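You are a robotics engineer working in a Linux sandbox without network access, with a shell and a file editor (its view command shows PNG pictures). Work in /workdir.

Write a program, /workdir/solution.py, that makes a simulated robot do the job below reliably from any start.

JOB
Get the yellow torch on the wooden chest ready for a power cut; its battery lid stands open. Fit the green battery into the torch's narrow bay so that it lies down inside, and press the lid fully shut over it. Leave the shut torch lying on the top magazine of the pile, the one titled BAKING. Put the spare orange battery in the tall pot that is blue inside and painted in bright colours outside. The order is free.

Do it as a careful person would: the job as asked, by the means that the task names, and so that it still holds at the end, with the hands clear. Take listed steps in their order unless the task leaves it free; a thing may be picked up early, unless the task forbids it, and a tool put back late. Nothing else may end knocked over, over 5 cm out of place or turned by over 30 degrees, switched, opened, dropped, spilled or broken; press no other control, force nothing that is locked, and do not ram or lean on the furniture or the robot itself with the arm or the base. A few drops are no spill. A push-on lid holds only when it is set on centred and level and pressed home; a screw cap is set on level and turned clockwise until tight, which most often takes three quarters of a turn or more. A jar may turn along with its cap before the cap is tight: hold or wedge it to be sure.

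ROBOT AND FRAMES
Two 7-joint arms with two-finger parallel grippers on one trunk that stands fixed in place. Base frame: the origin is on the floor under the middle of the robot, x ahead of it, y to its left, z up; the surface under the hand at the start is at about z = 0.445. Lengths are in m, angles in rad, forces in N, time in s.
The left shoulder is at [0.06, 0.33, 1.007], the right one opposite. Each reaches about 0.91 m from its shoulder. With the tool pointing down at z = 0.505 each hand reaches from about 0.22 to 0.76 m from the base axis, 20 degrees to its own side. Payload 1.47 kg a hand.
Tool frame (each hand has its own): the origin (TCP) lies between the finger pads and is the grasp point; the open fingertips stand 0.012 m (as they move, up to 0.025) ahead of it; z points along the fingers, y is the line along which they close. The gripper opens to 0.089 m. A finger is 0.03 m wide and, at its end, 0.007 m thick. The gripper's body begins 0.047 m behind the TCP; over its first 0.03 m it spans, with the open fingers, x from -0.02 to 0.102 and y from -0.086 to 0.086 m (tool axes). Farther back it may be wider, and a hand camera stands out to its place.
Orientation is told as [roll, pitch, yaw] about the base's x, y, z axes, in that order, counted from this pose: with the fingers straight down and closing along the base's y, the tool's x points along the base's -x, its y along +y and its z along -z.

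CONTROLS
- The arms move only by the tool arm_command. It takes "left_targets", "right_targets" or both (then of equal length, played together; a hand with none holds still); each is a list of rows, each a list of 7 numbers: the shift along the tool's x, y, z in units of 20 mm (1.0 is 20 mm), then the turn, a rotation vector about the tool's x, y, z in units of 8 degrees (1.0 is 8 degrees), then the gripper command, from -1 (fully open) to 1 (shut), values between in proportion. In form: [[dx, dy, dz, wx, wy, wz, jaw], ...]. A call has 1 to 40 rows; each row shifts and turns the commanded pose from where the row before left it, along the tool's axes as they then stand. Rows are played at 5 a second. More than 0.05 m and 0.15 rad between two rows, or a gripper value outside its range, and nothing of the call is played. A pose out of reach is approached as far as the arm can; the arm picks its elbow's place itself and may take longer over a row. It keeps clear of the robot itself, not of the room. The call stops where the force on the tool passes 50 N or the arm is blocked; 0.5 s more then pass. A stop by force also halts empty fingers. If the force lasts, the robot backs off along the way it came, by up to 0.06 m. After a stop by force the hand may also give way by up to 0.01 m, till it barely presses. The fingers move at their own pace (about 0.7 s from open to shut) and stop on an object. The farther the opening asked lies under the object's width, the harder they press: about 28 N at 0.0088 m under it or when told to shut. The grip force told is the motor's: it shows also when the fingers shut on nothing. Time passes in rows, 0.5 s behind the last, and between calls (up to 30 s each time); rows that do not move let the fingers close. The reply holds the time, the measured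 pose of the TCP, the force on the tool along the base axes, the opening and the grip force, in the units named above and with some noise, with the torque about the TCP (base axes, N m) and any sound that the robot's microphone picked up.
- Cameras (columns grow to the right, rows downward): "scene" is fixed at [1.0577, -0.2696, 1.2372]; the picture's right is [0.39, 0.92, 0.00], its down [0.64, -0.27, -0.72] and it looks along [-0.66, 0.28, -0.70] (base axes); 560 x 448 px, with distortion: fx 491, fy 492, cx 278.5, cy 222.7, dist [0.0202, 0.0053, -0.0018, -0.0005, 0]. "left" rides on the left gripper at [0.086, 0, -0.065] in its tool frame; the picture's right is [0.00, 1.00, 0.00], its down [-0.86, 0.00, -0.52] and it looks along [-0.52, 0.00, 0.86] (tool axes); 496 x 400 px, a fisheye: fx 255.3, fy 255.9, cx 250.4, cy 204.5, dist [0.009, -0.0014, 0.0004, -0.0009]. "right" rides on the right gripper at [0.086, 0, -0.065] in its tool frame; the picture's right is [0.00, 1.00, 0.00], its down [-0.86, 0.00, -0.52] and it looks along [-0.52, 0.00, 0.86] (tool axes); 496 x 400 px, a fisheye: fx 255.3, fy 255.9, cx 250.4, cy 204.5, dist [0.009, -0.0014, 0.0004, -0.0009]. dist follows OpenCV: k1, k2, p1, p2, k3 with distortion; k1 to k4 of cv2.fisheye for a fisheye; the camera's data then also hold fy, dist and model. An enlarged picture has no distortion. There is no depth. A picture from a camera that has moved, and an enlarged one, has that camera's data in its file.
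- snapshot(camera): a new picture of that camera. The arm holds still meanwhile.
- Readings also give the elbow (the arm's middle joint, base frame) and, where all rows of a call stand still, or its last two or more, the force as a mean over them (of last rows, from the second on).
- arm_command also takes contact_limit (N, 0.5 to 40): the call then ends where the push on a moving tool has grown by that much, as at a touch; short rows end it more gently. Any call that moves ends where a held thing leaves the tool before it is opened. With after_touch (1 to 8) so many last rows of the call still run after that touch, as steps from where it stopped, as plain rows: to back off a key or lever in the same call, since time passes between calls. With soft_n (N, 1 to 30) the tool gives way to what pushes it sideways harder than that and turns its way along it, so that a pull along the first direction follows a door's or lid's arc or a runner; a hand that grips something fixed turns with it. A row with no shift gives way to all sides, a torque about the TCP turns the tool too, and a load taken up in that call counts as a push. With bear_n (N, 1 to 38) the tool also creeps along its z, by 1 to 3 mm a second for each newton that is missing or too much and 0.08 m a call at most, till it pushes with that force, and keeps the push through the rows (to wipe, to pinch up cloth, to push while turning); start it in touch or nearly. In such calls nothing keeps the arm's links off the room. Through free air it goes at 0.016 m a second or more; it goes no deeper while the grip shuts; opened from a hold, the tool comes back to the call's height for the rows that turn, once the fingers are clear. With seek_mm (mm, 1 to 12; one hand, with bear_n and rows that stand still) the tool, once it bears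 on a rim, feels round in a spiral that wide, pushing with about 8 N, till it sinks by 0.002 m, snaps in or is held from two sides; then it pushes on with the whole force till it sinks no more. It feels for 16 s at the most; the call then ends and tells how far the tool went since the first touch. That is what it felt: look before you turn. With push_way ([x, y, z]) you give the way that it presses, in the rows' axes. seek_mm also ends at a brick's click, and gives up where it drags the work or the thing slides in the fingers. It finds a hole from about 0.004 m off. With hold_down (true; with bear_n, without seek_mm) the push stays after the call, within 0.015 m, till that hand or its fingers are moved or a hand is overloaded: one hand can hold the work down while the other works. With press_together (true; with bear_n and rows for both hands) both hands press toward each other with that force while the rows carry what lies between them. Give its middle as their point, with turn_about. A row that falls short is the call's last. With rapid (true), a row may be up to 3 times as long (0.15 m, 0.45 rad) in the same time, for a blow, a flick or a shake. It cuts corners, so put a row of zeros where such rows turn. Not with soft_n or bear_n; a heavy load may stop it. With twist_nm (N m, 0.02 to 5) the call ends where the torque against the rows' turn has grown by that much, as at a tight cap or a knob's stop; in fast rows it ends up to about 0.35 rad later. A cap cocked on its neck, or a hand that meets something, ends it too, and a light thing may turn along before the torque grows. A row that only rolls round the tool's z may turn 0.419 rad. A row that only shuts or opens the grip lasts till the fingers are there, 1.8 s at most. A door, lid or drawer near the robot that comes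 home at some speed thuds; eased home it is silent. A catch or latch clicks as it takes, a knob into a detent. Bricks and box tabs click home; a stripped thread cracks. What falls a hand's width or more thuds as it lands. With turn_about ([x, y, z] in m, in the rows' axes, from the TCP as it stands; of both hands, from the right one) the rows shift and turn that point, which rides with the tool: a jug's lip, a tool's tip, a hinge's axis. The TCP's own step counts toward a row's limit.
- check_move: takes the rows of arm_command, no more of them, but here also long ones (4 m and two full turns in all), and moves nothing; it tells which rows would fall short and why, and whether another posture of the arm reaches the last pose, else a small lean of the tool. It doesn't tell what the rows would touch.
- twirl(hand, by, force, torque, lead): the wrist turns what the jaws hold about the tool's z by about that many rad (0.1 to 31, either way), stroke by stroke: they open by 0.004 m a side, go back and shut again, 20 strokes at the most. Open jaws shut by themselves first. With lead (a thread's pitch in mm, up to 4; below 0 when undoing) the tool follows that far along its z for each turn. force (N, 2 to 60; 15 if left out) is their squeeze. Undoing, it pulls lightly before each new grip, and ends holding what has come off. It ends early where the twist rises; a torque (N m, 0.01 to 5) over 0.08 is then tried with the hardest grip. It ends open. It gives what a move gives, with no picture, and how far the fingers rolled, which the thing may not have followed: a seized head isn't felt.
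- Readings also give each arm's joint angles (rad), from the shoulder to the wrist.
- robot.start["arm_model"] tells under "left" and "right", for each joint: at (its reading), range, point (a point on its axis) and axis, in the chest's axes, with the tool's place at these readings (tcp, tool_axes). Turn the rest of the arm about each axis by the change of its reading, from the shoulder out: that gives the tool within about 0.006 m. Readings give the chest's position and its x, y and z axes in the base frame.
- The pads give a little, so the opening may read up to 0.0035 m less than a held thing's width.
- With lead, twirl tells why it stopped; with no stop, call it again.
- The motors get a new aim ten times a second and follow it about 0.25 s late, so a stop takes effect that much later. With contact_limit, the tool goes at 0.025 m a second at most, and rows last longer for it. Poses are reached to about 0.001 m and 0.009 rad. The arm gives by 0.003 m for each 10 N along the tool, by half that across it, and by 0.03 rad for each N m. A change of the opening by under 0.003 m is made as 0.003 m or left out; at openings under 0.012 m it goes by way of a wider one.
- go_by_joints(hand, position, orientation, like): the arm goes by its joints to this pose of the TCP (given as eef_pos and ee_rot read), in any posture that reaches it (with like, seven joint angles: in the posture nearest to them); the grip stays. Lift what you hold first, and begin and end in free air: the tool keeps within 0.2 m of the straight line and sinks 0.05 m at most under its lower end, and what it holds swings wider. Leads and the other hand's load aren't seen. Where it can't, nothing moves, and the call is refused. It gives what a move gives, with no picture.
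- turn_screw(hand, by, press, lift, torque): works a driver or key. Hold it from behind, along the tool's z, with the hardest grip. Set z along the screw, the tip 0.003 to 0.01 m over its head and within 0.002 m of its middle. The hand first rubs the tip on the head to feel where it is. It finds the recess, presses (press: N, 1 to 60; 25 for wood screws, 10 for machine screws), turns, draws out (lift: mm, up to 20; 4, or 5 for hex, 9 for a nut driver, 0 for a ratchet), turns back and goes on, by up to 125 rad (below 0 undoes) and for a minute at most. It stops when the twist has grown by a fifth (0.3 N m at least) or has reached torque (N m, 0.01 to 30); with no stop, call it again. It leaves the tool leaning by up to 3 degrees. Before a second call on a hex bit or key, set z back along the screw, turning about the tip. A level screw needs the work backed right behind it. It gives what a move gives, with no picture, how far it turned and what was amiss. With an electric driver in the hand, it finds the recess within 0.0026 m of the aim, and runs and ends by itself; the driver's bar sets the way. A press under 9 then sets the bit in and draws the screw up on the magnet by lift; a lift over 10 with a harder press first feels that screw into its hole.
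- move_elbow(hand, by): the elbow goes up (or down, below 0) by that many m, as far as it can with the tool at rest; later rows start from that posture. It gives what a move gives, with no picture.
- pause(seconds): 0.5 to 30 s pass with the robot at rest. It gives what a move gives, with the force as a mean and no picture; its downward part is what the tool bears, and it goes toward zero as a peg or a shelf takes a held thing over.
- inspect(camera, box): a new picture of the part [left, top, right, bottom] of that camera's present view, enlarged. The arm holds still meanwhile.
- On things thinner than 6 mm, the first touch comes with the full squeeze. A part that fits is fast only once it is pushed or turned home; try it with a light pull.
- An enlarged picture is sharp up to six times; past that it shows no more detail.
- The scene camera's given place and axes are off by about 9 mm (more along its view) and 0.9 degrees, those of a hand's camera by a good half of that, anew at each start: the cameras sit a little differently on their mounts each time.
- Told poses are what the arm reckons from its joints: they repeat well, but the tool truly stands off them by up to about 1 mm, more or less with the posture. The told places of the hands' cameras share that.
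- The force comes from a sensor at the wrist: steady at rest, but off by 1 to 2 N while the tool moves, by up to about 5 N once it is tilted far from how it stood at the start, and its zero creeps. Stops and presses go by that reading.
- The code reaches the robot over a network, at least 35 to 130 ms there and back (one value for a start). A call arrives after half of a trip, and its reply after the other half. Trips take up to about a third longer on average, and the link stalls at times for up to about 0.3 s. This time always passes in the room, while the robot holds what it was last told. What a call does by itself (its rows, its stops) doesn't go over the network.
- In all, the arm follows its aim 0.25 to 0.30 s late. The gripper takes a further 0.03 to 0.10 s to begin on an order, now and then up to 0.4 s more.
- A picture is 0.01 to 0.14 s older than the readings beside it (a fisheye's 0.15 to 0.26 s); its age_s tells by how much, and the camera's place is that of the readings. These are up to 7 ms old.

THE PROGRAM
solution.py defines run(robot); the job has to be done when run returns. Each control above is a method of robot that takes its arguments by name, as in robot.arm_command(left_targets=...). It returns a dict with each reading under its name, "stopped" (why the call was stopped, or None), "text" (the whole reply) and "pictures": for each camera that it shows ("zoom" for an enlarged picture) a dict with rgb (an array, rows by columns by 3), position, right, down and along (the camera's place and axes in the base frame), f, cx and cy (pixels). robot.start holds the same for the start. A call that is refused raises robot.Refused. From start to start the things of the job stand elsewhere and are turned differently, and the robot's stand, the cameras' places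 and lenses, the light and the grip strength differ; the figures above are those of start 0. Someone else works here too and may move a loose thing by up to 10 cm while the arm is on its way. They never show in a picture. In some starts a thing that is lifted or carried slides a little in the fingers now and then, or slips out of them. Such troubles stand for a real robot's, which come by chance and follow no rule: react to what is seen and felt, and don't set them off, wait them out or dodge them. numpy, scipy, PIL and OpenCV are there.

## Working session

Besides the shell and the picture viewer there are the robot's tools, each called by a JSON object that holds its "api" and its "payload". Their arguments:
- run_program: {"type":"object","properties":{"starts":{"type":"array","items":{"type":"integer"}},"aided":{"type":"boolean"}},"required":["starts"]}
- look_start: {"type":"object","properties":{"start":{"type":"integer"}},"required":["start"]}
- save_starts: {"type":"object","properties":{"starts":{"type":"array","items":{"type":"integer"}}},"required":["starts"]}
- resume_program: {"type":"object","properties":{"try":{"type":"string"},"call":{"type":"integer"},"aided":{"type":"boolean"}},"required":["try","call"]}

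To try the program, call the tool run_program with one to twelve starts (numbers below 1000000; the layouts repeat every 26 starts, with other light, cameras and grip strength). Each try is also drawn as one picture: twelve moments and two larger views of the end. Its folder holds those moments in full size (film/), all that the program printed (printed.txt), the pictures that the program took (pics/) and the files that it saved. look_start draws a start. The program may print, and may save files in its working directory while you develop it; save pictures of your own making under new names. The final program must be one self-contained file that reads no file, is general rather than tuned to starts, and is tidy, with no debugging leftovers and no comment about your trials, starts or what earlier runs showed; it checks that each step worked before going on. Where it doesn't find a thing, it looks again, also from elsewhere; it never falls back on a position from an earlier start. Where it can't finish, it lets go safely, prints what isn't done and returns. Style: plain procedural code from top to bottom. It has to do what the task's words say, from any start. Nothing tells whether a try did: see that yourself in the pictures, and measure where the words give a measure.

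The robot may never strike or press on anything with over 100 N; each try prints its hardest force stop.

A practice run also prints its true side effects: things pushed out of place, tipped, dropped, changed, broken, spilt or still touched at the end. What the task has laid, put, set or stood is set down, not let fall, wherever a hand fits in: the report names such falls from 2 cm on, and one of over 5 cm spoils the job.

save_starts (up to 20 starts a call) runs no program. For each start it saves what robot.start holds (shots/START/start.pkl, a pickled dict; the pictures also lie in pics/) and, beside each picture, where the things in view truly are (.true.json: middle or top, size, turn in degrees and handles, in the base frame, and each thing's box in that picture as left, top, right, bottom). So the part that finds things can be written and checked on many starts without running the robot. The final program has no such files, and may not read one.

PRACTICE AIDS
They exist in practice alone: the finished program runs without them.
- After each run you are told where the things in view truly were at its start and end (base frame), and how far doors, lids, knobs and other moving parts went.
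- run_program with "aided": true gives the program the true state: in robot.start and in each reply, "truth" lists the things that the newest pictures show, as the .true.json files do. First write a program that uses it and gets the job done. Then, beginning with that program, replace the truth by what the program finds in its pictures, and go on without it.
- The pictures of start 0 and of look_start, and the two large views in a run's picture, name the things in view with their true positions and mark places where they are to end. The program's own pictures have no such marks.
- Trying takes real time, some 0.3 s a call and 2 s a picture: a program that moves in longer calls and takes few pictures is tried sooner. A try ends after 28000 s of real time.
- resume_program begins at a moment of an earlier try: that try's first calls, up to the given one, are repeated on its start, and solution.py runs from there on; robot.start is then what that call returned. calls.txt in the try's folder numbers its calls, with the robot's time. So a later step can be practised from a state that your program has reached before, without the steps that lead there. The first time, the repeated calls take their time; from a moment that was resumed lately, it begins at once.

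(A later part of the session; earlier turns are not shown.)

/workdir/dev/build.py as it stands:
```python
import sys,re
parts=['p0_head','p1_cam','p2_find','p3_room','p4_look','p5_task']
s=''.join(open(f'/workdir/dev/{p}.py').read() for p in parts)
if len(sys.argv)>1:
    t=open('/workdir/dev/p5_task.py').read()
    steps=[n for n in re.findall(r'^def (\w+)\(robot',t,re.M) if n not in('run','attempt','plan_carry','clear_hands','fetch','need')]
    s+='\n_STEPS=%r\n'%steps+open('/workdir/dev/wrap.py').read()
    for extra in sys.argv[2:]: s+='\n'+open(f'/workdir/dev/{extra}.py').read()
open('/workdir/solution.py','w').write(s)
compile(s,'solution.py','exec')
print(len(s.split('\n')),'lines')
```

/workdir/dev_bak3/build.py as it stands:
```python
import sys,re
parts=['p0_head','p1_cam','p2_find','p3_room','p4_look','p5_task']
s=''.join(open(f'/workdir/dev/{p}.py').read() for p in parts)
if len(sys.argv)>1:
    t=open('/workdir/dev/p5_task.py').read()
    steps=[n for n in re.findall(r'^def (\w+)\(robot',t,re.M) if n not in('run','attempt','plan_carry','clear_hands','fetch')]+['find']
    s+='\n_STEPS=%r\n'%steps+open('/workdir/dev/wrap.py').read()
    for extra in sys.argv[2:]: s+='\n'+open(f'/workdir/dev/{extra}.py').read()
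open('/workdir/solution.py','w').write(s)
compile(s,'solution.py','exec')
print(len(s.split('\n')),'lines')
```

View /workdir/dev/m1.png

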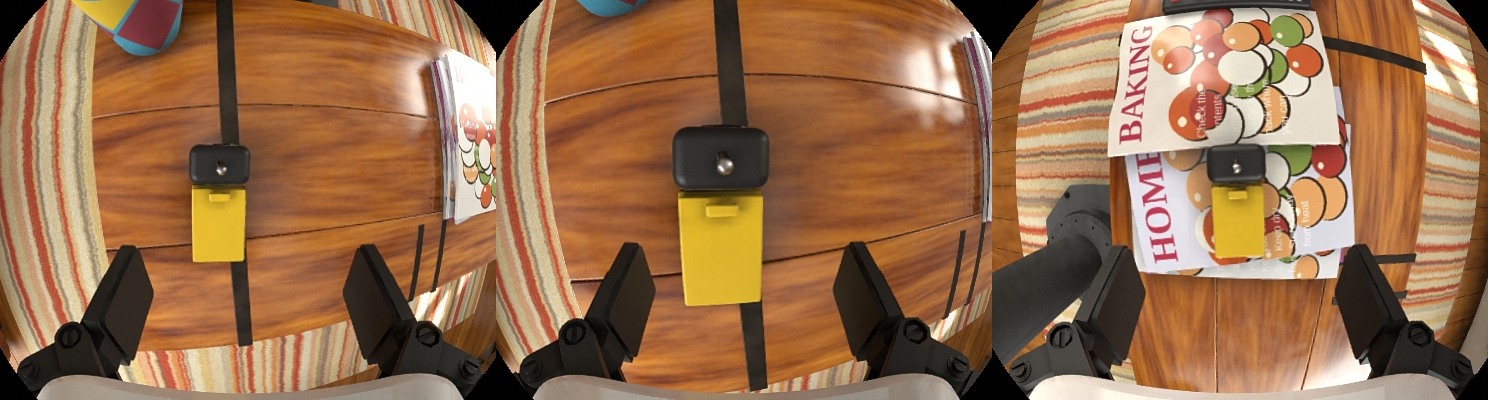

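```bash
cd /workdir; python dev/build.py dev; cat dev/p0_head.py; cat dev/p4_look.py; cat dev/x_drag.py
```

```text
1520 lines
"""Fit the green battery into the torch, shut the lid, lay the torch on the magazines, pot the spare battery.

A pose is [x, y, z, yaw, roll, pitch] in the base frame. A battery's own x points to its plus end, the torch's
from its head to the lid's hinge, where the bay is marked plus. A hand at the same yaw lies along the thing,
with its camera over the minus end or the head.
"""
from functools import partial
from itertools import islice, product

import cv2
import numpy as np
from scipy.ndimage import maximum_filter1d
from scipy.optimize import least_squares
from scipy.spatial.transform import Rotation

# The chest's top, the part of it that is searched (x from, x to, y from, y to), and the part that is worked on.
TABLE = 0.445
AREA = (0.20, 0.86, -0.44, 0.56)
MIDDLE, ROOM = (0.50, -0.06), (0.19, 0.26)

# Battery: its radius, half its length, the label's radius, and the edges of the label's two stripes along it.
CELL_RADIUS = 0.0166
CELL_HALF = 0.0305
LABEL_RADIUS = 0.0170
STRIPES = ((-0.0244, -0.0226), (0.0092, 0.0112))

# Torch, measured from the middle of its underside; the tops are those of the fitted battery and the shut lid's tab.
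BODY_HALF = 0.0275
BAY_MIDDLE = 0.020
BAY_HALF = (0.033, 0.0197)
RIM = 0.041
SEATED_TOP = 0.0376
TAB_TOP = 0.055
HINGE = np.array([0.061, 0.0, 0.045])
LID_OPEN = np.radians(100)

# Pot and magazine pile.
POT_RADIUS = 0.056
POT_TAPER = 0.133
POT_TOP = TABLE + 0.150
PILE_HALF = (0.145, 0.1075)
PILE_HEIGHT = 0.0375

# The height of each thing's own origin while it lies on the chest.
REST = {'pile': TABLE + PILE_HEIGHT, 'pot': POT_TOP, 'torch': TABLE,
        'green': TABLE + 0.0157, 'orange': TABLE + 0.0157}
BATTERIES = ('green', 'orange')
LOOSE = ('torch', *BATTERIES)

# Hands: their side and shoulder, their widest opening and the height at which they clear everything.
SIDE = {'left': 1, 'right': -1}
SHOULDER = {hand: np.array([0.06, 0.33 * side, 1.007]) for hand, side in SIDE.items()}
OPEN = 0.089
HIGH = 0.66

# Where the left hand parks and surveys (x, y, z, yaw), and joint angles with the elbow up and a little out.
# The upper arm leans forward at all of them: upright, it would let the shoulder's joints spin.
PARK = (0.46, 0.53, 0.72, 3.1)
SURVEY = ((0.49, 0.17, 0.76, 0.45), (0.50, 0.0, 0.72, 1.9), (0.56, 0.17, 0.77, 3.5), (0.46, 0.24, 0.71, 4.7))
POSTURE = [-0.7, 0.45, 0.25, 2.2, -0.2, 0.45, 0.0]

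# A thing counts as seen from this score on.
SEEN = {'pile': 0.5, 'pot': 0.55, 'torch': 0.66, 'green': 0.66, 'orange': 0.66}

PARTS = {'orange': 'the orange battery in the pot', 'green': 'the green battery in the bay',
         'lid': 'the lid shut', 'torch': 'the torch on the top magazine'}

now = {}       # the newest readings
aim = {}       # each hand's commanded pose
jaws = {}      # each hand's commanded opening
mounts = {}    # each hand camera's offset from its told place
loads = {}     # for a hand that holds something: its name and its pose in the hand
things = {}    # the pose of each thing that stands or lies free
heard = set()  # the sounds picked up since it was last cleared
done = set()   # the parts of the job that are done


# ---------------------------------------------------------------- geometry

def turn_of(pose):
    return Rotation.from_euler('ZXY', pose[3:]).as_matrix()


def placed(pose, points):
    """Points of a thing's own frame in the base frame."""
    return np.asarray(points) @ turn_of(pose).T + pose[:3]


def within(pose, points):
    """Base-frame points in a thing's own frame."""
    return (np.asarray(points) - pose[:3]) @ turn_of(pose)


def chained(frame, pose):
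    """A pose given in a thing's own frame, in the base frame."""
    pose = np.asarray(pose, float)
    return np.r_[placed(frame, pose[:3]), Rotation.from_matrix(turn_of(frame) @ turn_of(pose)).as_euler('ZXY')]


def relative(frame, pose):
    """A base-frame pose in a thing's own frame."""
    return np.r_[within(frame, pose[:3]), Rotation.from_matrix(turn_of(frame).T @ turn_of(pose)).as_euler('ZXY')]


def inverse(pose):
    return relative(pose, np.zeros(6))


def upright(point, yaw=0.0):
    return np.r_[point, yaw, 0.0, 0.0]


def at_height(pose, height):
    return np.r_[pose[:2], height, pose[3:]]


def apart(first, second):
    """How far two poses lie apart, counting a turn by what it moves a point 5 cm out."""
    change = relative(first, second)
    return np.linalg.norm(change[:3]) + 0.05 * np.linalg.norm(change[3:])


def nearest_turn(angle, reference):
    """The same angle, wound by whole turns to lie nearest the reference."""
    return angle + 2 * np.pi * np.round((reference - angle) / (2 * np.pi))


def lattice(*ranges):
    return np.stack(np.meshgrid(*ranges, indexing='ij'), axis=-1).reshape(-1, len(ranges))


def ring(radius, count=24):
    angles = np.arange(count) * 2 * np.pi / count
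    return radius * np.stack([np.cos(angles), np.sin(angles), 0 * angles], axis=1)


def arcs(stations, angles):
    """Points on a battery's skin at stations along it and angles from its top."""
    x, angle = lattice(stations, angles).T
    return np.stack([x, LABEL_RADIUS * np.sin(angle), LABEL_RADIUS * np.cos(angle)], axis=1)


def on_lid(angle, along, above=0.0, across=0.0):
    """A point of the lid, opened by that angle, in the torch's frame."""
    return HINGE + [above * np.sin(angle) - along * np.cos(angle), across,
                    above * np.cos(angle) + along * np.sin(angle)]


# ---------------------------------------------------------------- looking

def take_picture(robot, hand):
    """A picture from the hand at rest, with what of the hand and its load stands in front of the room."""
    now.update(robot.pause(seconds=0.6))
    check_load(hand)
    pose = measured(hand)
    in_front = [placed(pose, points_in([box])) for box in finger_boxes(now[hand + '_opening'])]
    if hand in loads:
        name, in_hand = loads[hand]
        in_front += [placed(chained(pose, in_hand), points_in([box])) for box in boxes_of(name)]
    return dict(robot.snapshot(camera=hand)['pictures'][hand], in_front=in_front)


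def look(robot, hand):
    return with_colours(remounted(take_picture(robot, hand), mounts[hand]))


def enlarge(robot, hand, view, points):
    """An enlarged picture of the part of the hand's present view that holds the points."""
    pixels = np.array(project(view, points))
    low, high = pixels.min(axis=1), pixels.max(axis=1)
    half = int(np.clip((high - low).max() / 2 + 6, 40, 150))
    column, row = np.clip((low + high) / 2, half, np.subtract(view['rgb'].shape[1::-1], half)).astype(int).tolist()
    picture = robot.inspect(camera=hand, box=[column - half, row - half, column + half, row + half])
    return with_colours(remounted(picture['pictures']['zoom'], mounts[hand]))


def survey(robot, hand, shift=(0, 0, 0, 0)):
    """Views of the chest from four sides; the first survey also finds how the hand's camera is mounted."""
    make_way(robot, hand)
    rise(robot, hand)
    jaws[hand] = OPEN
    pictures = []
    for place in SURVEY:
        travel(robot, hand, on_side(hand, np.add(place, shift)))
        pictures.append(take_picture(robot, hand))
    if hand not in mounts:
        mount, agreeing = find_mount(pictures)
        if agreeing < 100:
            raise RuntimeError(f'the views of the {hand} camera do not agree')
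        mounts[hand] = mount
    return [with_colours(remounted(picture, mounts[hand])) for picture in pictures]


def note_things(names, views):
    """Note the pose of those of the things that the views show, and return the others."""
    missing = []
    for name in names:
        pose, score = search(name, views)
        if score < SEEN[name]:
            missing.append(name)
        else:
            things[name] = pose
    return missing


def confirm(view, name, tolerance):
    """Find a thing anew in a view from above it; give up the step if it is no longer where it was."""
    for other in set(things) - {name, 'pile'}:
        pose, score = search(other, [view])
        if score > 0.88 and np.linalg.norm(pose[:2] - things[other][:2]) > 0.02:
            things[other] = pose
    pose, score = search(name, [view])
    in_place = score > 0.75 * SEEN[name] and apart(things[name], pose) < tolerance
    if in_place or score > SEEN[name]:
        things[name] = pose
    if not in_place:
        raise RuntimeError(f'the {name} is not where it was')


def fit_cell(view, guess, doubt):
    """A battery's exact pose from the stripes on its label, or None."""
    for shift in (0.0, 0.005, -0.005):
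        start = chained(guess, [shift, 0, 0, 0, 0, 0])
        pose, shares = fit_edges(view, cell_edges(view, start), start, np.array(doubt))
        if np.mean(shares) > 0.7:
            return pose
    return None


def fit_bay(view, guess, last=1.0):
    """The torch's exact pose from the rim of its bay, seen up to a station along it."""
    for shift in (0.0, 0.005, -0.005):
        start = chained(guess, [shift, 0, 0, 0, 0, 0])
        pose, shares = fit_edges(view, bay_edges(last), start, np.array([0.004, 0.004, 0.002, 0.05, 0.0, 0.0]))
        if shares[0] > 0.5 and np.mean(shares) > 0.6:
            return pose
    raise RuntimeError('cannot make out the bay')

def _run(robot):
    now.update(robot.pause(seconds=0.5))
    for hand in SIDE: aim[hand], jaws[hand] = measured(hand), OPEN
    mounts.update({k:np.array(v) for k,v in {'left': [0.0003324858915694493, 0.003168221688593815, 0.0021682841636319512, -0.00456507780415513, -0.0020192775278683236, 0.006128786854081387], 'right': [0.004376358863947804, 0.0006748231383718117, 0.0016994254852991991, -0.002386974309866921, 0.005890137433896019, 0.006427169193369835]}.items()})
    things.update({k:np.array(v) for k,v in {'pile': [0.5180833333333337, 0.2933055555555562, 0.4825, 0.04908738521234052, 0.0, 0.0], 'pot': [0.45944444444444466, -0.2348888888888887, 0.595, 0.0, 0.0, 0.0], 'torch': [0.47152834501955787, 0.05054315332209055, 0.445, -0.42810137366233003, 0.0, 0.0], 'green': [0.6909909210767643, -0.058686647269599254, 0.4607, -0.7729663231386525, 0.0, 0.0]}.items()})
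    take_stock(robot)
    def forced():
        _log('#### forced')
        try: drag_in(robot,'torch'); look(robot,'right'); take_stock(robot)
        except RuntimeError as e: _log('err',e); take_stock(robot)
    forced(); forced()
    attempt(robot,fit_green); attempt(robot,shut_lid); done.add('lid')
    forced(); forced()
    attempt(robot,lay_torch)
```

{"api": "run_program", "payload": {"starts": [18], "aided": true}}

```text
start 18: the program ran to its end; ended at 715 s after 656 calls; force stops 0; side effects: none; picture: runs/033_start18/film.png
truly, at the start (base frame, m): rechargeable battery middle [0.678, -0.061, 0.461], turned -55.0 degrees; battery bay of the torch top [0.587, -0.243, 0.45], turned -95.0 degrees; battery lid of the torch middle [0.636, -0.248, 0.532], turned to 100.0 degrees (shut 0.0, open 100.0); torch middle [0.567, -0.242, 0.473], turned -95.0 degrees; magazine middle [0.485, 0.26, 0.479], turned 91.0 degrees; rechargeable battery middle [0.342, -0.16, 0.461], turned -25.0 degrees; painted pot middle [0.345, -0.318, 0.52], turned 114.0 degrees; torch switch middle [0.529, -0.238, 0.51], turned to -0.0 degrees (shut 0.0, open 50.0)
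truly, at the end (base frame, m): rechargeable battery middle [0.487, 0.237, 0.504], turned -177.0 degrees; battery bay of the torch top [0.486, 0.237, 0.487], turned -177.0 degrees; battery lid of the torch middle [0.486, 0.239, 0.528], turned to -0.0 degrees (shut 0.0, open 100.0); torch middle [0.485, 0.257, 0.51], turned -177.0 degrees; magazine middle [0.485, 0.26, 0.479], turned 91.0 degrees; rechargeable battery middle [0.346, -0.317, 0.465], turned -30.0 degrees; painted pot middle [0.345, -0.318, 0.52], turned 114.0 degrees; tv remote mute key middle [0.452, 0.516, 0.466], slid to -0.0 (shut 0.0, open 0.002); tv remote channel up key middle [0.418, 0.516, 0.466], slid to -0.0 (shut 0.0, open 0.002); tv remote middle [0.47, 0.516, 0.455], turned 90.0 degrees; tv remote power key middle [0.382, 0.516, 0.466], slid to -0.0 (shut 0.0, open 0.002); torch switch middle [0.483, 0.296, 0.548], turned to -0.0 degrees (shut 0.0, open 50.0); magazine middle [0.485, 0.255, 0.471], turned 98.0 degrees; magazine middle [0.485, 0.253, 0.464], turned 90.0 degrees; magazine middle [0.485, 0.26, 0.456], turned 96.0 degrees; magazine middle [0.485, 0.256, 0.449], turned 94.0 degrees
truly, parts that move: battery lid of the torch turns from 0 (shut) to 100 (open) degrees: 100 at the start, -0 to 100 on the way, -0 at the end; torch switch turns from 0 (shut) to 50 (open) degrees: -0 at the start, -0 to -0 on the way, -0 at the end; chest lid turns from 0 (shut) to 98 (open) degrees: -0 at the start, -0 to -0 on the way, -0 at the end; tv remote mute key slides from 0 (shut) to 2 (open) mm: -0 at the start, -0 to -0 on the way, -0 at the end; tv remote channel up key slides from 0 (shut) to 2 (open) mm: -0 at the start, -0 to -0 on the way, -0 at the end; disc player remote eject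 key slides from 0 (shut) to 2 (open) mm: -0 at the start, -0 to -0 on the way, -0 at the end; disc player remote stop key slides from 0 (shut) to 2 (open) mm: -0 at the start, -0 to -0 on the way, -0 at the end; tv remote power key slides from 0 (shut) to 2 (open) mm: -0 at the start, -0 to -0 on the way, -0 at the end
pot_orange: the orange slipped out of the fingers
fit_green: the green lay where the fingers could not take it
fit_green: the green battery lay askew on the torch
fit_green: the green slipped out of the fingers
fit_green: the green slipped out of the fingers
fit_green: the green slipped out of the fingers
The job is done.
```

```bash
cd /workdir; grep -n "==\|!!" runs/033_start18/log.txt | cut -c1-150 | head -100; sed -n '/== lay_torch/,$p' runs/033_start18/log.txt | cut -c1-260
```

```text
1:   0.0 == survey_chest
28:  46.5 == pot_orange
30:  46.5 == pick_up right orange
31:  46.5 == approach right orange
42:  61.0 == grasp right orange
46:  66.7 == carry_low right
48:  70.0 !! carry_low the orange slipped out of the fingers
49:  70.0 !! pot_orange the orange slipped out of the fingers
50:  70.0 == take_stock
51:  70.0 == park_hands
52:  70.0 == let_go right
69:  98.0 == pot_orange
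70:  98.0 == pot_holds_orange right
84: 124.0 == pick_up right orange
85: 124.0 == approach right orange
96: 135.7 == grasp right orange
100: 141.2 == carry_low right
106: 153.5 == let_go right
110: 157.4 == pot_holds_orange right
114: 160.7 == fit_green
115: 160.7 == come_over_torch
120: 166.4 == green_on_torch right
122: 166.4 == set_in_bay
145: 166.4 == relay green
256: 166.4 == make_takeable green
257: 166.4 == push_clear green
312: 211.1 !! relay the green lay where the fingers could not take it
313: 211.1 !! set_in_bay the green lay where the fingers could not take it
314: 211.1 !! fit_green the green lay where the fingers could not take it
315: 211.1 == take_stock
316: 211.1 == park_hands
330: 235.4 == fit_green
331: 235.4 == come_over_torch
336: 245.7 == green_on_torch right
338: 245.7 == set_in_bay
340: 245.7 == pick_up right green
341: 245.7 == approach right green
350: 260.7 == grasp right green
354: 266.4 == carry_low right
373: 294.9 == let_go right
377: 298.9 == come_over_torch
381: 302.0 == green_on_torch right
383: 302.0 == lift_off_torch right
385: 305.1 == grasp right green
390: 314.1 == put_down right
391: 314.1 == carry_low right
394: 323.6 == let_go right
398: 327.6 !! fit_green the green battery lay askew on the torch
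399: 327.6 == take_stock
400: 327.6 == park_hands
414: 352.5 == fit_green
415: 352.5 == come_over_torch
420: 362.7 == green_on_torch right
422: 362.7 == set_in_bay
424: 362.7 == pick_up right green
425: 362.7 == approach right green
436: 371.2 == grasp right green
440: 378.9 !! grasp the green slipped out of the fingers
441: 378.9 !! pick_up the green slipped out of the fingers
442: 378.9 !! set_in_bay the green slipped out of the fingers
443: 378.9 !! fit_green the green slipped out of the fingers
444: 378.9 == take_stock
445: 378.9 == park_hands
446: 378.9 == let_go right
462: 408.5 == fit_green
463: 408.5 == come_over_torch
467: 418.5 == green_on_torch right
469: 418.5 == set_in_bay
480: 436.2 == pick_up right green
481: 436.2 == approach right green
492: 450.1 == grasp right green
496: 455.5 == carry_low right
498: 459.1 !! carry_low the green slipped out of the fingers
499: 459.1 !! set_in_bay the green slipped out of the fingers
500: 459.1 !! fit_green the green slipped out of the fingers
501: 459.1 == take_stock
502: 459.1 == park_hands
503: 459.1 == let_go right
519: 487.9 == fit_green
520: 487.9 == come_over_torch
524: 497.9 == green_on_torch right
526: 497.9 == set_in_bay
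537: 515.6 == pick_up right green
538: 515.6 == approach right green
549: 529.8 == grasp right green
553: 535.6 == carry_low right
555: 538.8 !! carry_low the green slipped out of the fingers
556: 538.8 !! set_in_bay the green slipped out of the fingers
557: 538.8 !! fit_green the green slipped out of the fingers
558: 538.8 == take_stock
559: 538.8 == park_hands
560: 538.8 == let_go right
576: 567.5 == fit_green
577: 567.5 == come_over_torch
581: 577.5 == green_on_torch right
583: 577.5 == set_in_bay
594: 595.1 == pick_up right green
595: 595.1 == approach right green
606: 609.3 == grasp right green
610: 615.5 == carry_low right
 676.2 == lay_torch
 676.2   plan torch ('right', '[12.1 -1.8 34.6 | -0.0 10.0 22.0]', 'end', '[484.1 247.1 517.7 | -87.2 0.0 22.0]') 0.4s
 676.2 == pick_up right torch
 676.2 == approach right torch
 679.2    #633 r n6 [579.6 -242.6 659.2 | -7.8 10.1 22.0] F [0.5, 0.5, 0.0] w 0.0888 q(-35,72,53,87,-42,67,-147) 
 680.4    #635 truth r[0.594, -0.24, 0.466]/-95.0/44 lid -0.0 t[0.574, -0.24, 0.473]/-95.0/0 r[0.346, -0.317, 0.465]/-30.0/36 p[0.345, -0.318, 0.52]/114.0/0
 680.4   search torch 1 0.96 [572.4 -236.2 445.0 | -4.2 0.0 0.0] err(-1.9 3.7 0.0 | 0.8) tilt 0 0.1s
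 682.0    #636 r n3 [584.9 -239.3 564.3 | -4.2 10.0 22.2] F [0.4, 0.7, 0.0] w 0.0835 q(-28,84,47,75,-45,64,-154) 
 683.2    #638 truth r[0.594, -0.24, 0.466]/-95.0/44 lid -0.0 t[0.574, -0.24, 0.473]/-95.0/0 r[0.346, -0.317, 0.465]/-30.0/36 p[0.345, -0.318, 0.52]/114.0/0
 683.2   search torch 1 0.92 [571.5 -236.7 445.0 | -5.6 0.0 0.0] err(-2.8 3.1 0.0 | -0.6) tilt 0 0.1s
 684.2    #639 r n1 [584.9 -239.5 550.0 | -5.7 10.1 22.1] F [0.5, 0.3, 0.0] w 0.0835 q(-27,86,46,74,-45,63,-153) 
 684.2 == grasp right torch
 688.4    #640 r n18 [583.1 -240.6 479.1 | -5.7 10.1 22.1] F [0.5, 0.8, 0.1] w 0.0835 q(-23,96,45,62,-47,61,-157) 
 690.0    #641 r n1 [583.5 -240.6 481.0 | -5.7 9.6 21.8] F [1.1, 0.4, 2.9] w 0.0595 q(-23,96,44,62,-47,61,-156) 
 691.4    #642 r n4 [582.4 -240.0 504.2 | -5.7 10.0 22.2] F [0.6, 1.0, -2.5] w 0.0556 q(-25,92,45,67,-46,62,-155) 
 691.4 == carry_low right
 696.9    #644 r n24 [520.5 67.2 546.7 | -87.2 -0.1 22.1] F [0.7, 0.4, -2.6] w 0.0556 q(7,78,31,88,-36,14,-45) 
 696.9 == put_down right
 696.9 == carry_low right
 700.7    #646 r n15 [483.7 246.2 546.1 | -87.0 -0.1 22.1] F [0.5, 0.0, -2.6] w 0.0548 q(32,93,34,52,-31,28,-39) 
 704.2    #647 r n28 [484.8 246.8 524.9 | -87.0 -0.1 22.2] F [0.5, 0.2, -2.0] w 0.0548 q(34,98,35,45,-30,29,-41) stopped in row 15 (right hand): the force on the tool changed by as much as was asked; the
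 705.4 == let_go right
 706.4    #649 r n1 [485.0 247.0 524.8 | -87.1 -0.2 21.9] F [0.7, 0.4, -0.3] w 0.0844 q(35,98,35,44,-30,30,-41) 
 708.0    #650 r n5 [484.2 245.9 564.1 | -87.2 -0.1 21.9] F [0.5, 0.5, -0.4] w 0.0844 q(31,89,33,56,-31,27,-37) 
 709.4    #651 r n3 [484.3 247.4 660.2 | -87.2 0.0 22.0] F [0.6, 0.3, -0.1] w 0.0844 q(27,74,34,71,-30,30,-33) 
 710.4    #652 r n2 [483.5 247.1 699.2 | -87.2 -0.1 21.9] F [0.8, 0.2, -0.5] w 0.0888 q(26,68,36,74,-29,32,-32) 
 711.6    #654 truth r[0.487, 0.237, 0.504]/-177.0/44 lid -0.0 t[0.485, 0.257, 0.51]/-177.0/0 r[0.346, -0.317, 0.465]/-30.0/36 p[0.345, -0.318, 0.52]/114.0/0
 711.6   search pile 1 0.54 [485.3 258.3 482.5 | 182.8 0.0 0.0] err(-0.3 1.7 3.5 | 1.8) tilt 0 0.1s
 711.6   search torch 1 0.98 [484.5 258.6 482.5 | 273.8 0.0 0.0] err(-1.7 -0.4 0.5 | 0.8) tilt 0 0.3s
 711.6 == park_hands
 713.0    #655 r n1 [484.0 247.3 719.3 | -87.2 -0.0 21.9] F [0.9, 0.1, 0.1] w 0.0888 q(25,66,36,75,-29,33,-32) 
 715.2    #656 joints r [459.2 -530.7 720.2 | -178.0 0.1 -0.1] q(-48,26,19,133,-21,24,-14) None
```

```bash
cd /workdir; cat > solution.py <<'E'
import numpy as np
from PIL import Image
def run(robot):
    print({k:v for k,v in robot.start.items() if k.startswith('right') or k in('clock','stopped')})
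    r=robot.pause(seconds=0.5)
    r=robot.snapshot(camera='right')
    r2=robot.snapshot(camera='scene')
    for t in r.get('truth',[])+r2.get('truth',[]):
        if t['name'] in('torch','magazine','torch switch','battery lid of the torch'): print(t)
E
sed -n 338,460p runs/033_start18/log.txt | cut -c1-230
```

```text
 245.7 == set_in_bay
 245.7   plan green ('right', '[0.0 6.7 18.4 | -0.0 -20.0 0.0]', 'end', '[587.7 -242.0 517.2 | -5.1 0.0 0.0]') 0.1s
 245.7 == pick_up right green
 245.7 == approach right green
 255.1    #331 r n40 [638.3 -114.6 659.1 | -286.6 -20.0 -0.2] F [0.4, -0.3, 0.0] w 0.0888 q(47,56,-24,103,21,12,122) 
 256.2    #333 truth r[0.648, -0.118, 0.461]/-16.0/0 lid 100.0 t[0.567, -0.242, 0.473]/-95.0/0 r[0.346, -0.317, 0.465]/-30.0/36 p[0.345, -0.318, 0.52]/114.0/0
 256.2   search green 1 0.99 [647.6 -116.9 460.7 | 75.0 0.0 0.0] err(0.9 0.7 -0.3 | 1.0) tilt 0 0.1s
 258.1    #334 r n4 [640.2 -115.4 537.2 | -284.9 -19.8 -0.1] F [0.3, -0.2, 0.0] w 0.0496 q(41,75,-19,89,22,6,121) 
 259.3    #336 truth r[0.648, -0.118, 0.461]/-16.0/0 lid 100.0 t[0.567, -0.242, 0.473]/-95.0/0 r[0.346, -0.317, 0.465]/-30.0/36 p[0.345, -0.318, 0.52]/114.0/0
 259.3   search green 1 0.98 [646.2 -116.8 460.7 | 75.5 0.0 0.0] err(0.6 2.1 -0.3 | 1.5) tilt 0 0.1s
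 259.3   fit pale 1.00 1.00 [647.5 -116.1 459.7 | 74.4 0.0 0.0] change [1.1 -1.1 -1.0 | -1.0 0.0 0.0] err(1.7 1.0 -1.3 | 0.4) tilt 0
 260.7    #338 r n1 [640.9 -113.9 522.8 | -285.5 -20.2 0.1] F [0.4, -0.4, -0.4] w 0.0496 q(42,78,-19,86,23,6,123) 
 260.7 == grasp right green
 263.5    #339 r n11 [642.8 -114.5 479.9 | -285.5 -20.3 0.1] F [0.3, -0.1, 0.2] w 0.0496 q(41,86,-19,78,23,6,124) 
 265.0    #340 r n1 [642.3 -114.0 480.9 | -285.5 -20.5 0.1] F [1.5, -0.7, 2.7] w 0.0316 q(41,86,-19,78,23,6,124) 
 266.4    #341 r n4 [641.2 -113.9 504.6 | -285.5 -20.3 0.0] F [0.3, -0.2, -0.5] w 0.0316 q(42,81,-19,83,23,6,123) 
 266.4 == carry_low right
 275.7    #343 r n40 [549.5 -160.9 566.4 | -124.6 -8.6 0.2] F [0.4, 0.2, -0.7] w 0.0316 q(-15,67,32,99,-47,34,-12) 
 282.3    #344 r n30 [587.9 -241.6 626.3 | -5.2 0.0 -0.2] F [0.2, 0.0, -0.5] w 0.0312 q(-32,64,45,103,-67,43,-125) 
 283.5    #346 truth r[0.587, -0.242, 0.604]/-95.0/19 lid 100.0 t[0.567, -0.242, 0.473]/-95.0/0 r[0.346, -0.317, 0.465]/-30.0/36 p[0.345, -0.318, 0.52]/114.0/0
 283.5   fit light 0.95 1.00 [567.6 -240.3 444.6 | -5.1 0.0 0.0] change [-0.1 -0.1 -0.4 | -0.0 0.0 0.0] err(0.5 1.7 -0.4 | -0.1) tilt 0
 283.5   fit pale 0.80 1.00 [589.4 -240.4 603.9 | -5.5 0.0 -7.0] change [1.3 1.4 -2.8 | -0.2 0.0 -6.8] err(2.2 1.8 -0.1 | -0.5) tilt 19
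 284.8    #348 r n2 [589.7 -243.1 550.1 | -5.2 0.1 6.7] F [0.7, 0.4, -0.5] w 0.0312 q(-28,78,42,89,-64,48,-132) 
 286.0    #350 truth r[0.585, -0.243, 0.528]/-97.0/20 lid 100.0 t[0.567, -0.242, 0.473]/-95.0/0 r[0.346, -0.317, 0.465]/-30.0/36 p[0.345, -0.318, 0.52]/114.0/0
 286.0   fit light 0.93 1.00 [567.3 -239.9 444.0 | -5.1 0.0 0.0] change [-0.4 0.3 -0.6 | 0.0 0.0 0.0] err(0.1 2.1 -1.0 | -0.1) tilt 0
 286.0   fit pale 0.60 1.00 [587.2 -241.5 526.8 | -5.5 0.1 1.4] change [-0.3 0.1 -1.0 | -0.0 0.0 1.5] err(2.0 1.8 -1.2 | 1.5) tilt 20
 286.0   fit pale 0.76 1.00 [589.6 -241.7 525.7 | -5.4 0.1 -2.1] change [-2.8 0.2 -2.2 | 0.0 0.0 -1.9] err(4.4 1.9 -2.3 | 1.6) tilt 20
 287.1    #352 r n1 [588.3 -243.3 531.4 | -5.0 0.0 8.4] F [0.5, 0.1, -0.5] w 0.0312 q(-27,81,41,85,-63,49,-134) 
 287.9    #353 r n1 [586.3 -242.6 529.5 | -5.0 0.0 8.5] F [-0.2, 0.3, -0.8] w 0.0312 q(-27,81,41,86,-63,49,-134) 
 288.7    #354 r n1 [586.9 -243.9 530.3 | -5.0 0.0 8.5] F [0.1, 0.2, -0.6] w 0.0312 q(-27,81,41,86,-63,49,-134) 
 290.6    #355 r n6 [587.4 -243.6 521.6 | -5.0 0.0 8.7] F [0.3, 0.3, 3.7] w 0.0312 q(-26,82,41,84,-63,49,-135) 
 291.5    #356 r n1 [587.0 -243.5 529.2 | -5.0 0.0 8.6] F [0.4, 0.5, -0.5] w 0.0312 q(-26,81,41,85,-63,49,-134) 
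 292.3    #357 r n1 [588.7 -242.6 529.0 | -5.1 0.2 9.0] F [0.5, 0.3, -0.9] w 0.0312 q(-26,81,41,84,-62,50,-135) 
 293.1    #358 r n1 [589.6 -243.9 530.8 | -5.1 0.2 9.0] F [0.2, 0.3, -0.8] w 0.0312 q(-26,81,41,84,-62,50,-135) 
 294.9    #359 r n6 [590.2 -243.9 521.0 | -5.1 0.1 9.0] F [0.2, 0.2, -0.4] w 0.0312 q(-25,83,41,83,-62,49,-136) 
 294.9 == let_go right
 295.9    #360 r n1 [590.3 -243.7 521.1 | -5.1 0.1 9.0] F [0.1, 0.3, 0.5] w 0.0415 q(-25,83,41,83,-62,49,-136) 
 297.6    #361 r n5 [589.5 -243.8 560.9 | -5.1 0.2 9.0] F [0.0, 0.2, 0.1] w 0.0415 q(-28,77,43,88,-60,51,-135) 
 298.9    #362 r n3 [589.6 -243.5 661.3 | -5.1 0.2 9.0] F [0.2, 0.2, 0.1] w 0.0415 q(-33,65,50,97,-55,57,-135) 
 298.9 == come_over_torch
 300.8    #364 r n4 [602.2 -242.8 660.9 | -4.8 -0.3 0.3] F [0.2, 0.1, 0.1] w 0.0888 q(-34,62,48,102,-63,48,-129) 
 302.0    #366 truth r[0.583, -0.241, 0.482]/-104.0/43 lid 100.0 t[0.568, -0.242, 0.473]/-95.0/0 r[0.346, -0.317, 0.465]/-30.0/36 p[0.345, -0.318, 0.52]/114.0/0
 302.0   search torch 1 0.94 [566.6 -240.3 445.0 | -6.6 0.0 0.0] err(-1.6 1.6 0.0 | -1.6) tilt 0 0.1s
 302.0 == green_on_torch right
 302.0   fit pale 0.87 0.72 [586.4 -240.0 471.9 | -14.3 0.0 32.1] change [-1.2 2.2 -19.1 | 7.2 0.0 32.1] err(3.1 1.8 -10.1 | -0.3) tilt 43
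 302.0 == lift_off_torch right
 303.9    #368 r n3 [570.4 -236.9 572.2 | -14.2 -0.4 -0.3] F [0.4, -0.1, 0.4] w 0.0496 q(-29,69,39,102,-72,39,-112) 
 305.1 == grasp right green
 308.9    #370 r n16 [570.2 -236.4 512.0 | -14.1 -0.3 -0.2] F [0.5, 0.1, 0.3] w 0.0496 q(-25,78,34,94,-75,35,-111) 
 310.1    #371 r n1 [569.7 -236.4 511.7 | -14.1 -0.3 -0.1] F [0.3, 0.2, 0.1] w 0.0329 q(-25,78,34,94,-75,35,-111) 
 311.6    #372 r n4 [570.0 -236.2 537.2 | -14.1 -0.3 -0.2] F [0.6, 0.1, -0.7] w 0.0329 q(-27,75,37,97,-75,37,-111) 
 314.1    #374 r n4 [570.6 -236.3 562.0 | -14.1 -0.3 -0.2] F [0.3, 0.4, -1.0] w 0.0329 q(-29,71,39,100,-73,39,-111) 
 314.1 == put_down right
 314.1 == carry_low right
 317.8    #376 r n14 [599.5 -140.1 539.7 | -14.0 -0.3 -0.2] F [0.1, 0.1, -0.6] w 0.0329 q(-14,80,40,84,-69,43,-110) 
 322.4    #377 r n26 [600.9 -140.1 507.7 | -14.1 -0.4 -0.2] F [0.0, 0.0, 0.7] w 0.0329 q(-12,84,38,80,-69,41,-111) stopped in row 20 (right hand): the force on the tool changed by as much as was asked; the
 323.6 == let_go right
 324.6    #379 r n1 [599.3 -140.5 507.8 | -14.1 -0.3 -0.2] F [0.5, 0.3, 0.2] w 0.0496 q(-12,84,38,80,-69,41,-111) 
 326.2    #380 r n5 [599.3 -140.7 547.6 | -14.1 -0.3 -0.2] F [0.2, 0.0, 0.2] w 0.0496 q(-14,78,39,86,-67,43,-110) 
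 327.6    #381 r n3 [599.2 -141.4 660.1 | -14.2 -0.2 0.0] F [0.3, 0.3, 0.1] w 0.0496 q(-21,64,48,96,-61,50,-111) 
 327.6 !! fit_green the green battery lay askew on the torch
 327.6 == take_stock
 327.6 == park_hands
 328.7    #382 r n2 [599.2 -141.6 719.3 | -14.2 -0.2 0.0] F [0.1, 0.1, 0.3] w 0.0496 q(-24,58,52,99,-56,54,-113) 
 331.6    #383 joints r [460.0 -530.1 719.8 | -177.6 -0.1 -0.1] q(-47,26,18,133,-19,24,-15) None
 337.3    #385 r n23 [489.5 -169.7 760.2 | -25.8 0.1 -0.1] F [0.4, -0.1, 0.3] w 0.0888 q(-35,34,55,128,-45,40,-102) 
 338.5    #387 truth r[0.596, -0.136, 0.461]/-108.0/0 lid 100.0 t[0.568, -0.241, 0.473]/-95.0/0 r[0.346, -0.317, 0.465]/-30.0/36 p[0.345, -0.318, 0.52]/114.0/0
 342.0    #389 r n14 [499.8 0.1 720.6 | -108.7 0.2 -0.1] F [0.5, 0.1, 0.0] w 0.0888 q(6,44,33,107,-36,40,-10) 
 343.2    #391 truth r[0.596, -0.136, 0.461]/-108.0/0 lid 100.0 t[0.568, -0.241, 0.473]/-95.0/0 r[0.346, -0.317, 0.465]/-30.0/36 p[0.345, -0.318, 0.52]/114.0/0
 347.0    #393 r n15 [559.0 -169.6 770.4 | -200.7 -0.1 0.1] F [0.4, 0.1, 0.3] w 0.0888 q(-1,28,19,116,-15,38,48) 
 348.1    #395 truth r[0.596, -0.136, 0.461]/-108.0/0 lid 100.0 t[0.568, -0.241, 0.473]/-95.0/0 r[0.346, -0.317, 0.465]/-30.0/36 p[0.345, -0.318, 0.52]/114.0/0
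 351.3    #397 r n12 [459.7 -240.3 709.7 | -269.2 -0.2 -0.1] F [0.3, 0.2, 0.2] w 0.0888 q(9,22,3,141,-3,17,104) 
 352.5    #399 truth r[0.596, -0.136, 0.461]/-108.0/0 lid 100.0 t[0.568, -0.241, 0.473]/-95.0/0 r[0.346, -0.317, 0.465]/-30.0/36 p[0.345, -0.318, 0.52]/114.0/0
 352.5   search pot 4 0.91 [344.7 -315.6 595.0 | 0.0 0.0 0.0] err(-0.7 -2.3 75.0 | 156.0) tilt 0 0.1s
 352.5   search torch 4 0.89 [563.5 -240.7 445.0 | 354.8 0.0 0.0] err(-4.5 -0.1 0.0 | -0.2) tilt 0 0.3s
 352.5   search green 4 0.96 [593.3 -137.6 460.7 | 341.7 0.0 0.0] err(-2.0 -2.3 -0.3 | -0.3) tilt 0 0.2s
 352.5 == fit_green
 352.5 == come_over_torch
 361.6    #401 r n38 [601.7 -244.6 659.1 | -6.5 0.0 0.0] F [0.4, 0.1, 0.1] w 0.0888 q(-31,59,44,103,-59,44,-129) 
 362.7    #403 truth r[0.596, -0.136, 0.461]/-108.0/0 lid 100.0 t[0.568, -0.241, 0.473]/-95.0/0 r[0.346, -0.317, 0.465]/-30.0/36 p[0.345, -0.318, 0.52]/114.0/0
 362.7   search green 1 1.00 [594.1 -138.6 460.7 | 339.4 0.0 0.0] err(-1.0 -3.0 -0.3 | -2.6) tilt 0 0.1s
 362.7   search torch 1 0.95 [566.5 -239.0 445.0 | -6.1 0.0 0.0] err(-1.6 1.8 0.0 | -1.1) tilt 0 0.1s
 362.7 == green_on_torch right
 362.7   fit light 1.00 1.00 [568.3 -239.2 443.7 | -5.2 0.0 0.0] change [1.7 0.0 -1.3 | 0.9 0.0 0.0] err(0.1 1.8 -1.3 | -0.2) tilt 0
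 362.7 == set_in_bay
 362.7   plan green ('right', '[0.0 1.2 13.5 | -0.0 -5.0 0.0]', 'end', '[588.2 -241.0 511.1 | -5.2 0.0 0.0]') 0.0s
 362.7 == pick_up right green
 362.7 == approach right green
 365.7    #407 r n5 [593.4 -137.6 659.3 | -18.1 -5.0 0.2] F [0.3, 0.3, 0.3] w 0.0888 q(-14,62,43,94,-56,52,-108) 
 366.9    #409 truth r[0.596, -0.136, 0.461]/-108.0/0 lid 100.0 t[0.568, -0.241, 0.473]/-95.0/0 r[0.346, -0.317, 0.465]/-30.0/36 p[0.345, -0.318, 0.52]/114.0/0
 366.9   search torch 1 0.86 [566.6 -235.9 445.0 | 354.8 0.0 0.0] err(-1.9 4.9 0.0 | -0.2) tilt 0 0.1s
 366.9   search green 1 1.00 [595.0 -136.1 460.7 | 339.4 0.0 0.0] err(-0.9 -0.4 -0.3 | -2.6) tilt 0 0.1s
 368.8    #410 r n4 [594.8 -136.1 533.0 | -20.4 -5.2 -0.1] F [0.4, 0.2, 0.1] w 0.0496 q(-8,78,35,81,-63,45,-104) 
 370.0    #412 truth r[0.596, -0.136, 0.461]/-108.0/0 lid 100.0 t[0.568, -0.241, 0.473]/-95.0/0 r[0.346, -0.317, 0.465]/-30.0/36 p[0.345, -0.318, 0.52]/114.0/0
 370.0   search torch 1 0.64 [553.7 -233.5 445.0 | 350.6 0.0 0.0] err(-14.9 6.2 0.0 | -4.4) tilt 0 0.1s
 370.0   search green 1 0.98 [595.3 -134.5 460.7 | 341.7 0.0 0.0] err(-1.2 1.2 -0.3 | -0.3) tilt 0 0.1s
 370.0   fit pale 1.00 1.00 [596.4 -134.2 459.9 | -18.2 0.0 0.0] change [1.0 0.6 -0.8 | 0.1 0.0 0.0] err(-0.2 1.8 -1.1 | -0.2) tilt 0
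 371.2    #414 r n1 [597.1 -132.6 518.8 | -18.3 -4.9 0.1] F [0.0, 0.4, 0.0] w 0.0496 q(-6,81,34,78,-63,45,-107) 
 371.2 == grasp right green
 374.2    #415 r n11 [596.9 -132.7 474.3 | -18.3 -4.9 -0.0] F [0.3, 0.3, 0.1] w 0.0496 q(-4,88,32,71,-63,43,-108) 
 375.2    #416 r n1 [596.7 -133.1 474.2 | -18.3 -5.0 0.0] F [-0.2, 0.2, 0.5] w 0.0329 q(-4,88,32,71,-63,43,-108) 
 377.3    #417 r n4 [597.6 -132.5 500.8 | -18.4 -4.9 0.0] F [1.2, 0.6, 2.5] w 0.0 q(-5,84,33,76,-62,43,-107) stopped in row 4 (right hand): the held thing left the tool; the commanded pose is now the
 378.9 !! grasp the green slipped out of the fingers
 378.9 !! pick_up the green slipped out of the fingers
 378.9 !! set_in_bay the green slipped out of the fingers
 378.9 !! fit_green the green slipped out of the fingers
 378.9 == take_stock
 378.9 == park_hands
 378.9 == let_go right
 380.9    #419 r n1 [596.9 -131.8 499.6 | -18.4 -4.8 -0.1] F [0.3, 0.2, 0.3] w 0.0499 q(-5,84,33,76,-63,43,-107) 
 382.5    #420 r n5 [596.4 -131.4 539.6 | -18.3 -4.8 -0.1] F [0.6, -0.1, -0.2] w 0.0499 q(-7,78,34,82,-61,45,-106) 
 383.9    #421 r n4 [596.3 -132.4 659.9 | -18.3 -4.8 -0.1] F [0.3, -0.4, 0.1] w 0.0499 q(-14,62,42,94,-56,52,-108) 
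 384.9    #422 r n2 [597.2 -131.3 720.4 | -18.3 -4.8 -0.1] F [0.3, -0.3, 0.1] w 0.0499 q(-16,55,46,96,-51,56,-110) 
 387.6    #423 joints r [459.7 -529.8 720.1 | -177.7 -0.1 0.1] q(-51,26,22,133,-23,25,-12) None
 393.3    #425 r n23 [489.9 -169.4 760.0 | -25.7 -0.1 -0.1] F [0.7, 0.0, -0.2] w 0.0888 q(-37,36,58,128,-48,42,-100) 
 394.5    #427 truth r[0.598, -0.125, 0.461]/-108.0/36 lid 100.0 t[0.568, -0.241, 0.473]/-95.0/0 r[0.346, -0.317, 0.465]/-30.0/36 p[0.345, -0.318, 0.52]/114.0/0
 398.1    #429 r n14 [499.5 0.9 720.5 | -108.9 0.0 -0.1] F [0.6, 0.2, -0.1] w 0.0888 q(4,45,36,107,-39,41,-9) 
 399.2    #431 truth r[0.598, -0.125, 0.461]/-108.0/36 lid 100.0 t[0.568, -0.241, 0.473]/-95.0/0 r[0.346, -0.317, 0.465]/-30.0/36 p[0.345, -0.318, 0.52]/114.0/0
 403.0    #433 r n15 [559.8 -170.0 769.6 | -200.5 -0.2 0.1] F [0.7, 0.1, 0.2] w 0.0888 q(-2,29,20,116,-16,38,49) 
 404.2    #435 truth r[0.598, -0.125, 0.461]/-108.0/36 lid 100.0 t[0.568, -0.241, 0.473]/-95.0/0 r[0.346, -0.317, 0.465]/-30.0/36 p[0.345, -0.318, 0.52]/114.0/0
 407.3    #437 r n12 [459.3 -239.9 710.1 | -269.2 -0.1 -0.1] F [0.5, 0.3, 0.1] w 0.0888 q(6,22,5,141,-6,17,107) 
 408.5    #439 truth r[0.598, -0.125, 0.461]/-108.0/36 lid 100.0 t[0.568, -0.241, 0.473]/-95.0/0 r[0.346, -0.317, 0.465]/-30.0/36 p[0.345, -0.318, 0.52]/114.0/0
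 408.5   search pot 4 0.91 [344.7 -315.6 595.0 | 0.0 0.0 0.0] err(-0.7 -2.3 75.0 | 156.0) tilt 0 0.1s
```

{"api": "resume_program", "payload": {"try": "032_start18", "call": 221, "aided": true}}

```text
start 18: the program ran to its end; ended at 310 s after 3 calls; force stops 0; side effects: torch is still touched; torch lid is still touched; picture: runs/034_start18/film.png
truly, at the start (base frame, m): rechargeable battery middle [0.678, -0.061, 0.461], turned -55.0 degrees; battery bay of the torch top [0.587, -0.243, 0.45], turned -95.0 degrees; battery lid of the torch middle [0.636, -0.248, 0.532], turned to 100.0 degrees (shut 0.0, open 100.0); torch middle [0.567, -0.242, 0.473], turned -95.0 degrees; magazine middle [0.485, 0.26, 0.479], turned 91.0 degrees; rechargeable battery middle [0.342, -0.16, 0.461], turned -25.0 degrees; painted pot middle [0.345, -0.318, 0.52], turned 114.0 degrees; torch switch middle [0.529, -0.238, 0.51], turned to -0.0 degrees (shut 0.0, open 50.0)
truly, at the end (base frame, m): rechargeable battery middle [0.519, 0.055, 0.504], turned -174.0 degrees; battery bay of the torch top [0.515, 0.054, 0.489], turned -174.0 degrees; battery lid of the torch middle [0.52, 0.056, 0.529], turned to -0.0 degrees (shut 0.0, open 100.0); torch middle [0.516, 0.074, 0.512], turned -174.0 degrees; magazine middle [0.485, 0.26, 0.479], turned 91.0 degrees; rechargeable battery middle [0.345, -0.318, 0.465], turned 154.0 degrees; painted pot middle [0.345, -0.318, 0.52], turned 114.0 degrees; torch switch middle [0.517, 0.113, 0.548], turned to -0.0 degrees (shut 0.0, open 50.0); chest lid middle [0.54, 0.14, 0.428], turned to -0.0 degrees (shut 0.0, open 98.0); magazine middle [0.485, 0.255, 0.471], turned 98.0 degrees; magazine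 middle [0.485, 0.253, 0.464], turned 90.0 degrees; magazine middle [0.485, 0.26, 0.456], turned 96.0 degrees; tv remote mute key middle [0.452, 0.516, 0.466], slid to -0.0 (shut 0.0, open 0.002); tv remote channel up key middle [0.418, 0.516, 0.466], slid to -0.0 (shut 0.0, open 0.002); disc player remote eject key middle [0.472, 0.606, 0.466], slid to -0.0 (shut 0.0, open 0.002); tv remote middle [0.47, 0.516, 0.455], turned 90.0 degrees
truly, parts that move: battery lid of the torch turns from 0 (shut) to 100 (open) degrees: 100 at the start, -0 to 100 on the way, -0 at the end; torch switch turns from 0 (shut) to 50 (open) degrees: -0 at the start, -0 to -0 on the way, -0 at the end; chest lid turns from 0 (shut) to 98 (open) degrees: -0 at the start, -0 to -0 on the way, -0 at the end; tv remote mute key slides from 0 (shut) to 2 (open) mm: -0 at the start, -0 to -0 on the way, -0 at the end; tv remote channel up key slides from 0 (shut) to 2 (open) mm: -0 at the start, -0 to -0 on the way, -0 at the end; disc player remote eject key slides from 0 (shut) to 2 (open) mm: -0 at the start, -0 to -0 on the way, -0 at the end; disc player remote stop key slides from 0 (shut) to 2 (open) mm: -0 at the start, -0 to -0 on the way, -0 at the end; tv remote power key slides from 0 (shut) to 2 (open) mm: -0 at the start, -0 to -0 on the way, -0 at the end
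183, -1.012], 'right_elbow': [0.3429, -0.243, 1.041], "right joints allow a turn about the tool's z of": [5.061, -2.618]}
{'name': 'battery lid of the torch', 'centre': [0.52, 0.056, 0.529], 'handles': [[0.518, 0.085, 0.536]], 'moves': 'turns', 'axis': [0.99, 0.1, -0.13], 'pivot': [0.524, 0.014, 0.528], 'now': -0.0, 'shut_open': [0.0, 100.0]}
{'name': 'torch', 'centre': [0.516, 0.074, 0.512], 'size': [0.062, 0.124, 0.056], 'yaw': -174.0, 'tilt': 7, 'foot_top_z': [0.48, 0.543]}
{'name': 'magazine', 'centre': [0.485, 0.26, 0.479], 'size': [0.215, 0.29, 0.008], 'yaw': 91.0, 'tilt': 0, 'foot_top_z': [0.475, 0.482]}
{'name': 'torch switch', 'centre': [0.517, 0.113, 0.548], 'handles': [[0.518, 0.112, 0.552]], 'moves': 'turns', 'axis': [-0.99, -0.1, 0.13], 'pivot': [0.516, 0.118, 0.539], 'now': -0.0, 'shut_open': [0.0, 50.0]}
{'name': 'magazine', 'centre': [0.485, 0.255, 0.471], 'size': [0.215, 0.29, 0.008], 'yaw': 98.0, 'tilt': 0, 'foot_top_z': [0.467, 0.475]}
{'name': 'magazine', 'centre': [0.485, 0.253, 0.464], 'size': [0.215, 0.29, 0.008], 'yaw': 90.0, 'tilt': 0, 'foot_top_z': [0.46, 0.467]}
{'name': 'magazine', 'centre': [0.485, 0.26, 0.456], 'size': [0.215, 0.29, 0.008], 'yaw': 96.0, 'tilt': 0, 'foot_top_z': [0.452, 0.46]}
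{'name': 'magazine', 'centre': [0.485, 0.256, 0.449], 'size': [0.215, 0.29, 0.008], 'yaw': 94.0, 'tilt': 0, 'foot_top_z': [0.445, 0.452]}
{'name': 'battery lid of the torch', 'centre': [0.52, 0.056, 0.529], 'handles': [[0.518, 0.085, 0.536]], 'moves': 'turns', 'axis': [0.99, 0.1, -0.13], 'pivot': [0.524, 0.014, 0.528], 'now': -0.0, 'shut_open': [0.0, 100.0]}
{'name': 'torch', 'centre': [0.516, 0.074, 0.512], 'size': [0.062, 0.124, 0.056], 'yaw': -174.0, 'tilt': 7, 'foot_top_z': [0.48, 0.543]}
{'name': 'magazine', 'centre': [0.485, 0.26, 0.479], 'size': [0.215, 0.29, 0.008], 'yaw': 91.0, 'tilt': 0, 'foot_top_z': [0.475, 0.482]}
{'name': 'torch switch', 'centre': [0.517, 0.113, 0.548], 'handles': [[0.518, 0.112, 0.552]], 'moves': 'turns', 'axis': [-0.99, -0.1, 0.13], 'pivot': [0.516, 0.118, 0.539], 'now': -0.0, 'shut_open': [0.0, 50.0]}
{'name': 'magazine', 'centre': [0.485, 0.255, 0.471], 'size': [0.215, 0.29, 0.008], 'yaw': 98.0, 'tilt': 0, 'foot_top_z': [0.467, 0.475]}
{'name': 'magazine', 'centre': [0.485, 0.253, 0.464], 'size': [0.215, 0.29, 0.008], 'yaw': 90.0, 'tilt': 0, 'foot_top_z': [0.46, 0.467]}
{'name': 'magazine', 'centre': [0.485, 0.26, 0.456], 'size': [0.215, 0.29, 0.008], 'yaw': 96.0, 'tilt': 0, 'foot_top_z': [0.452, 0.46]}
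```

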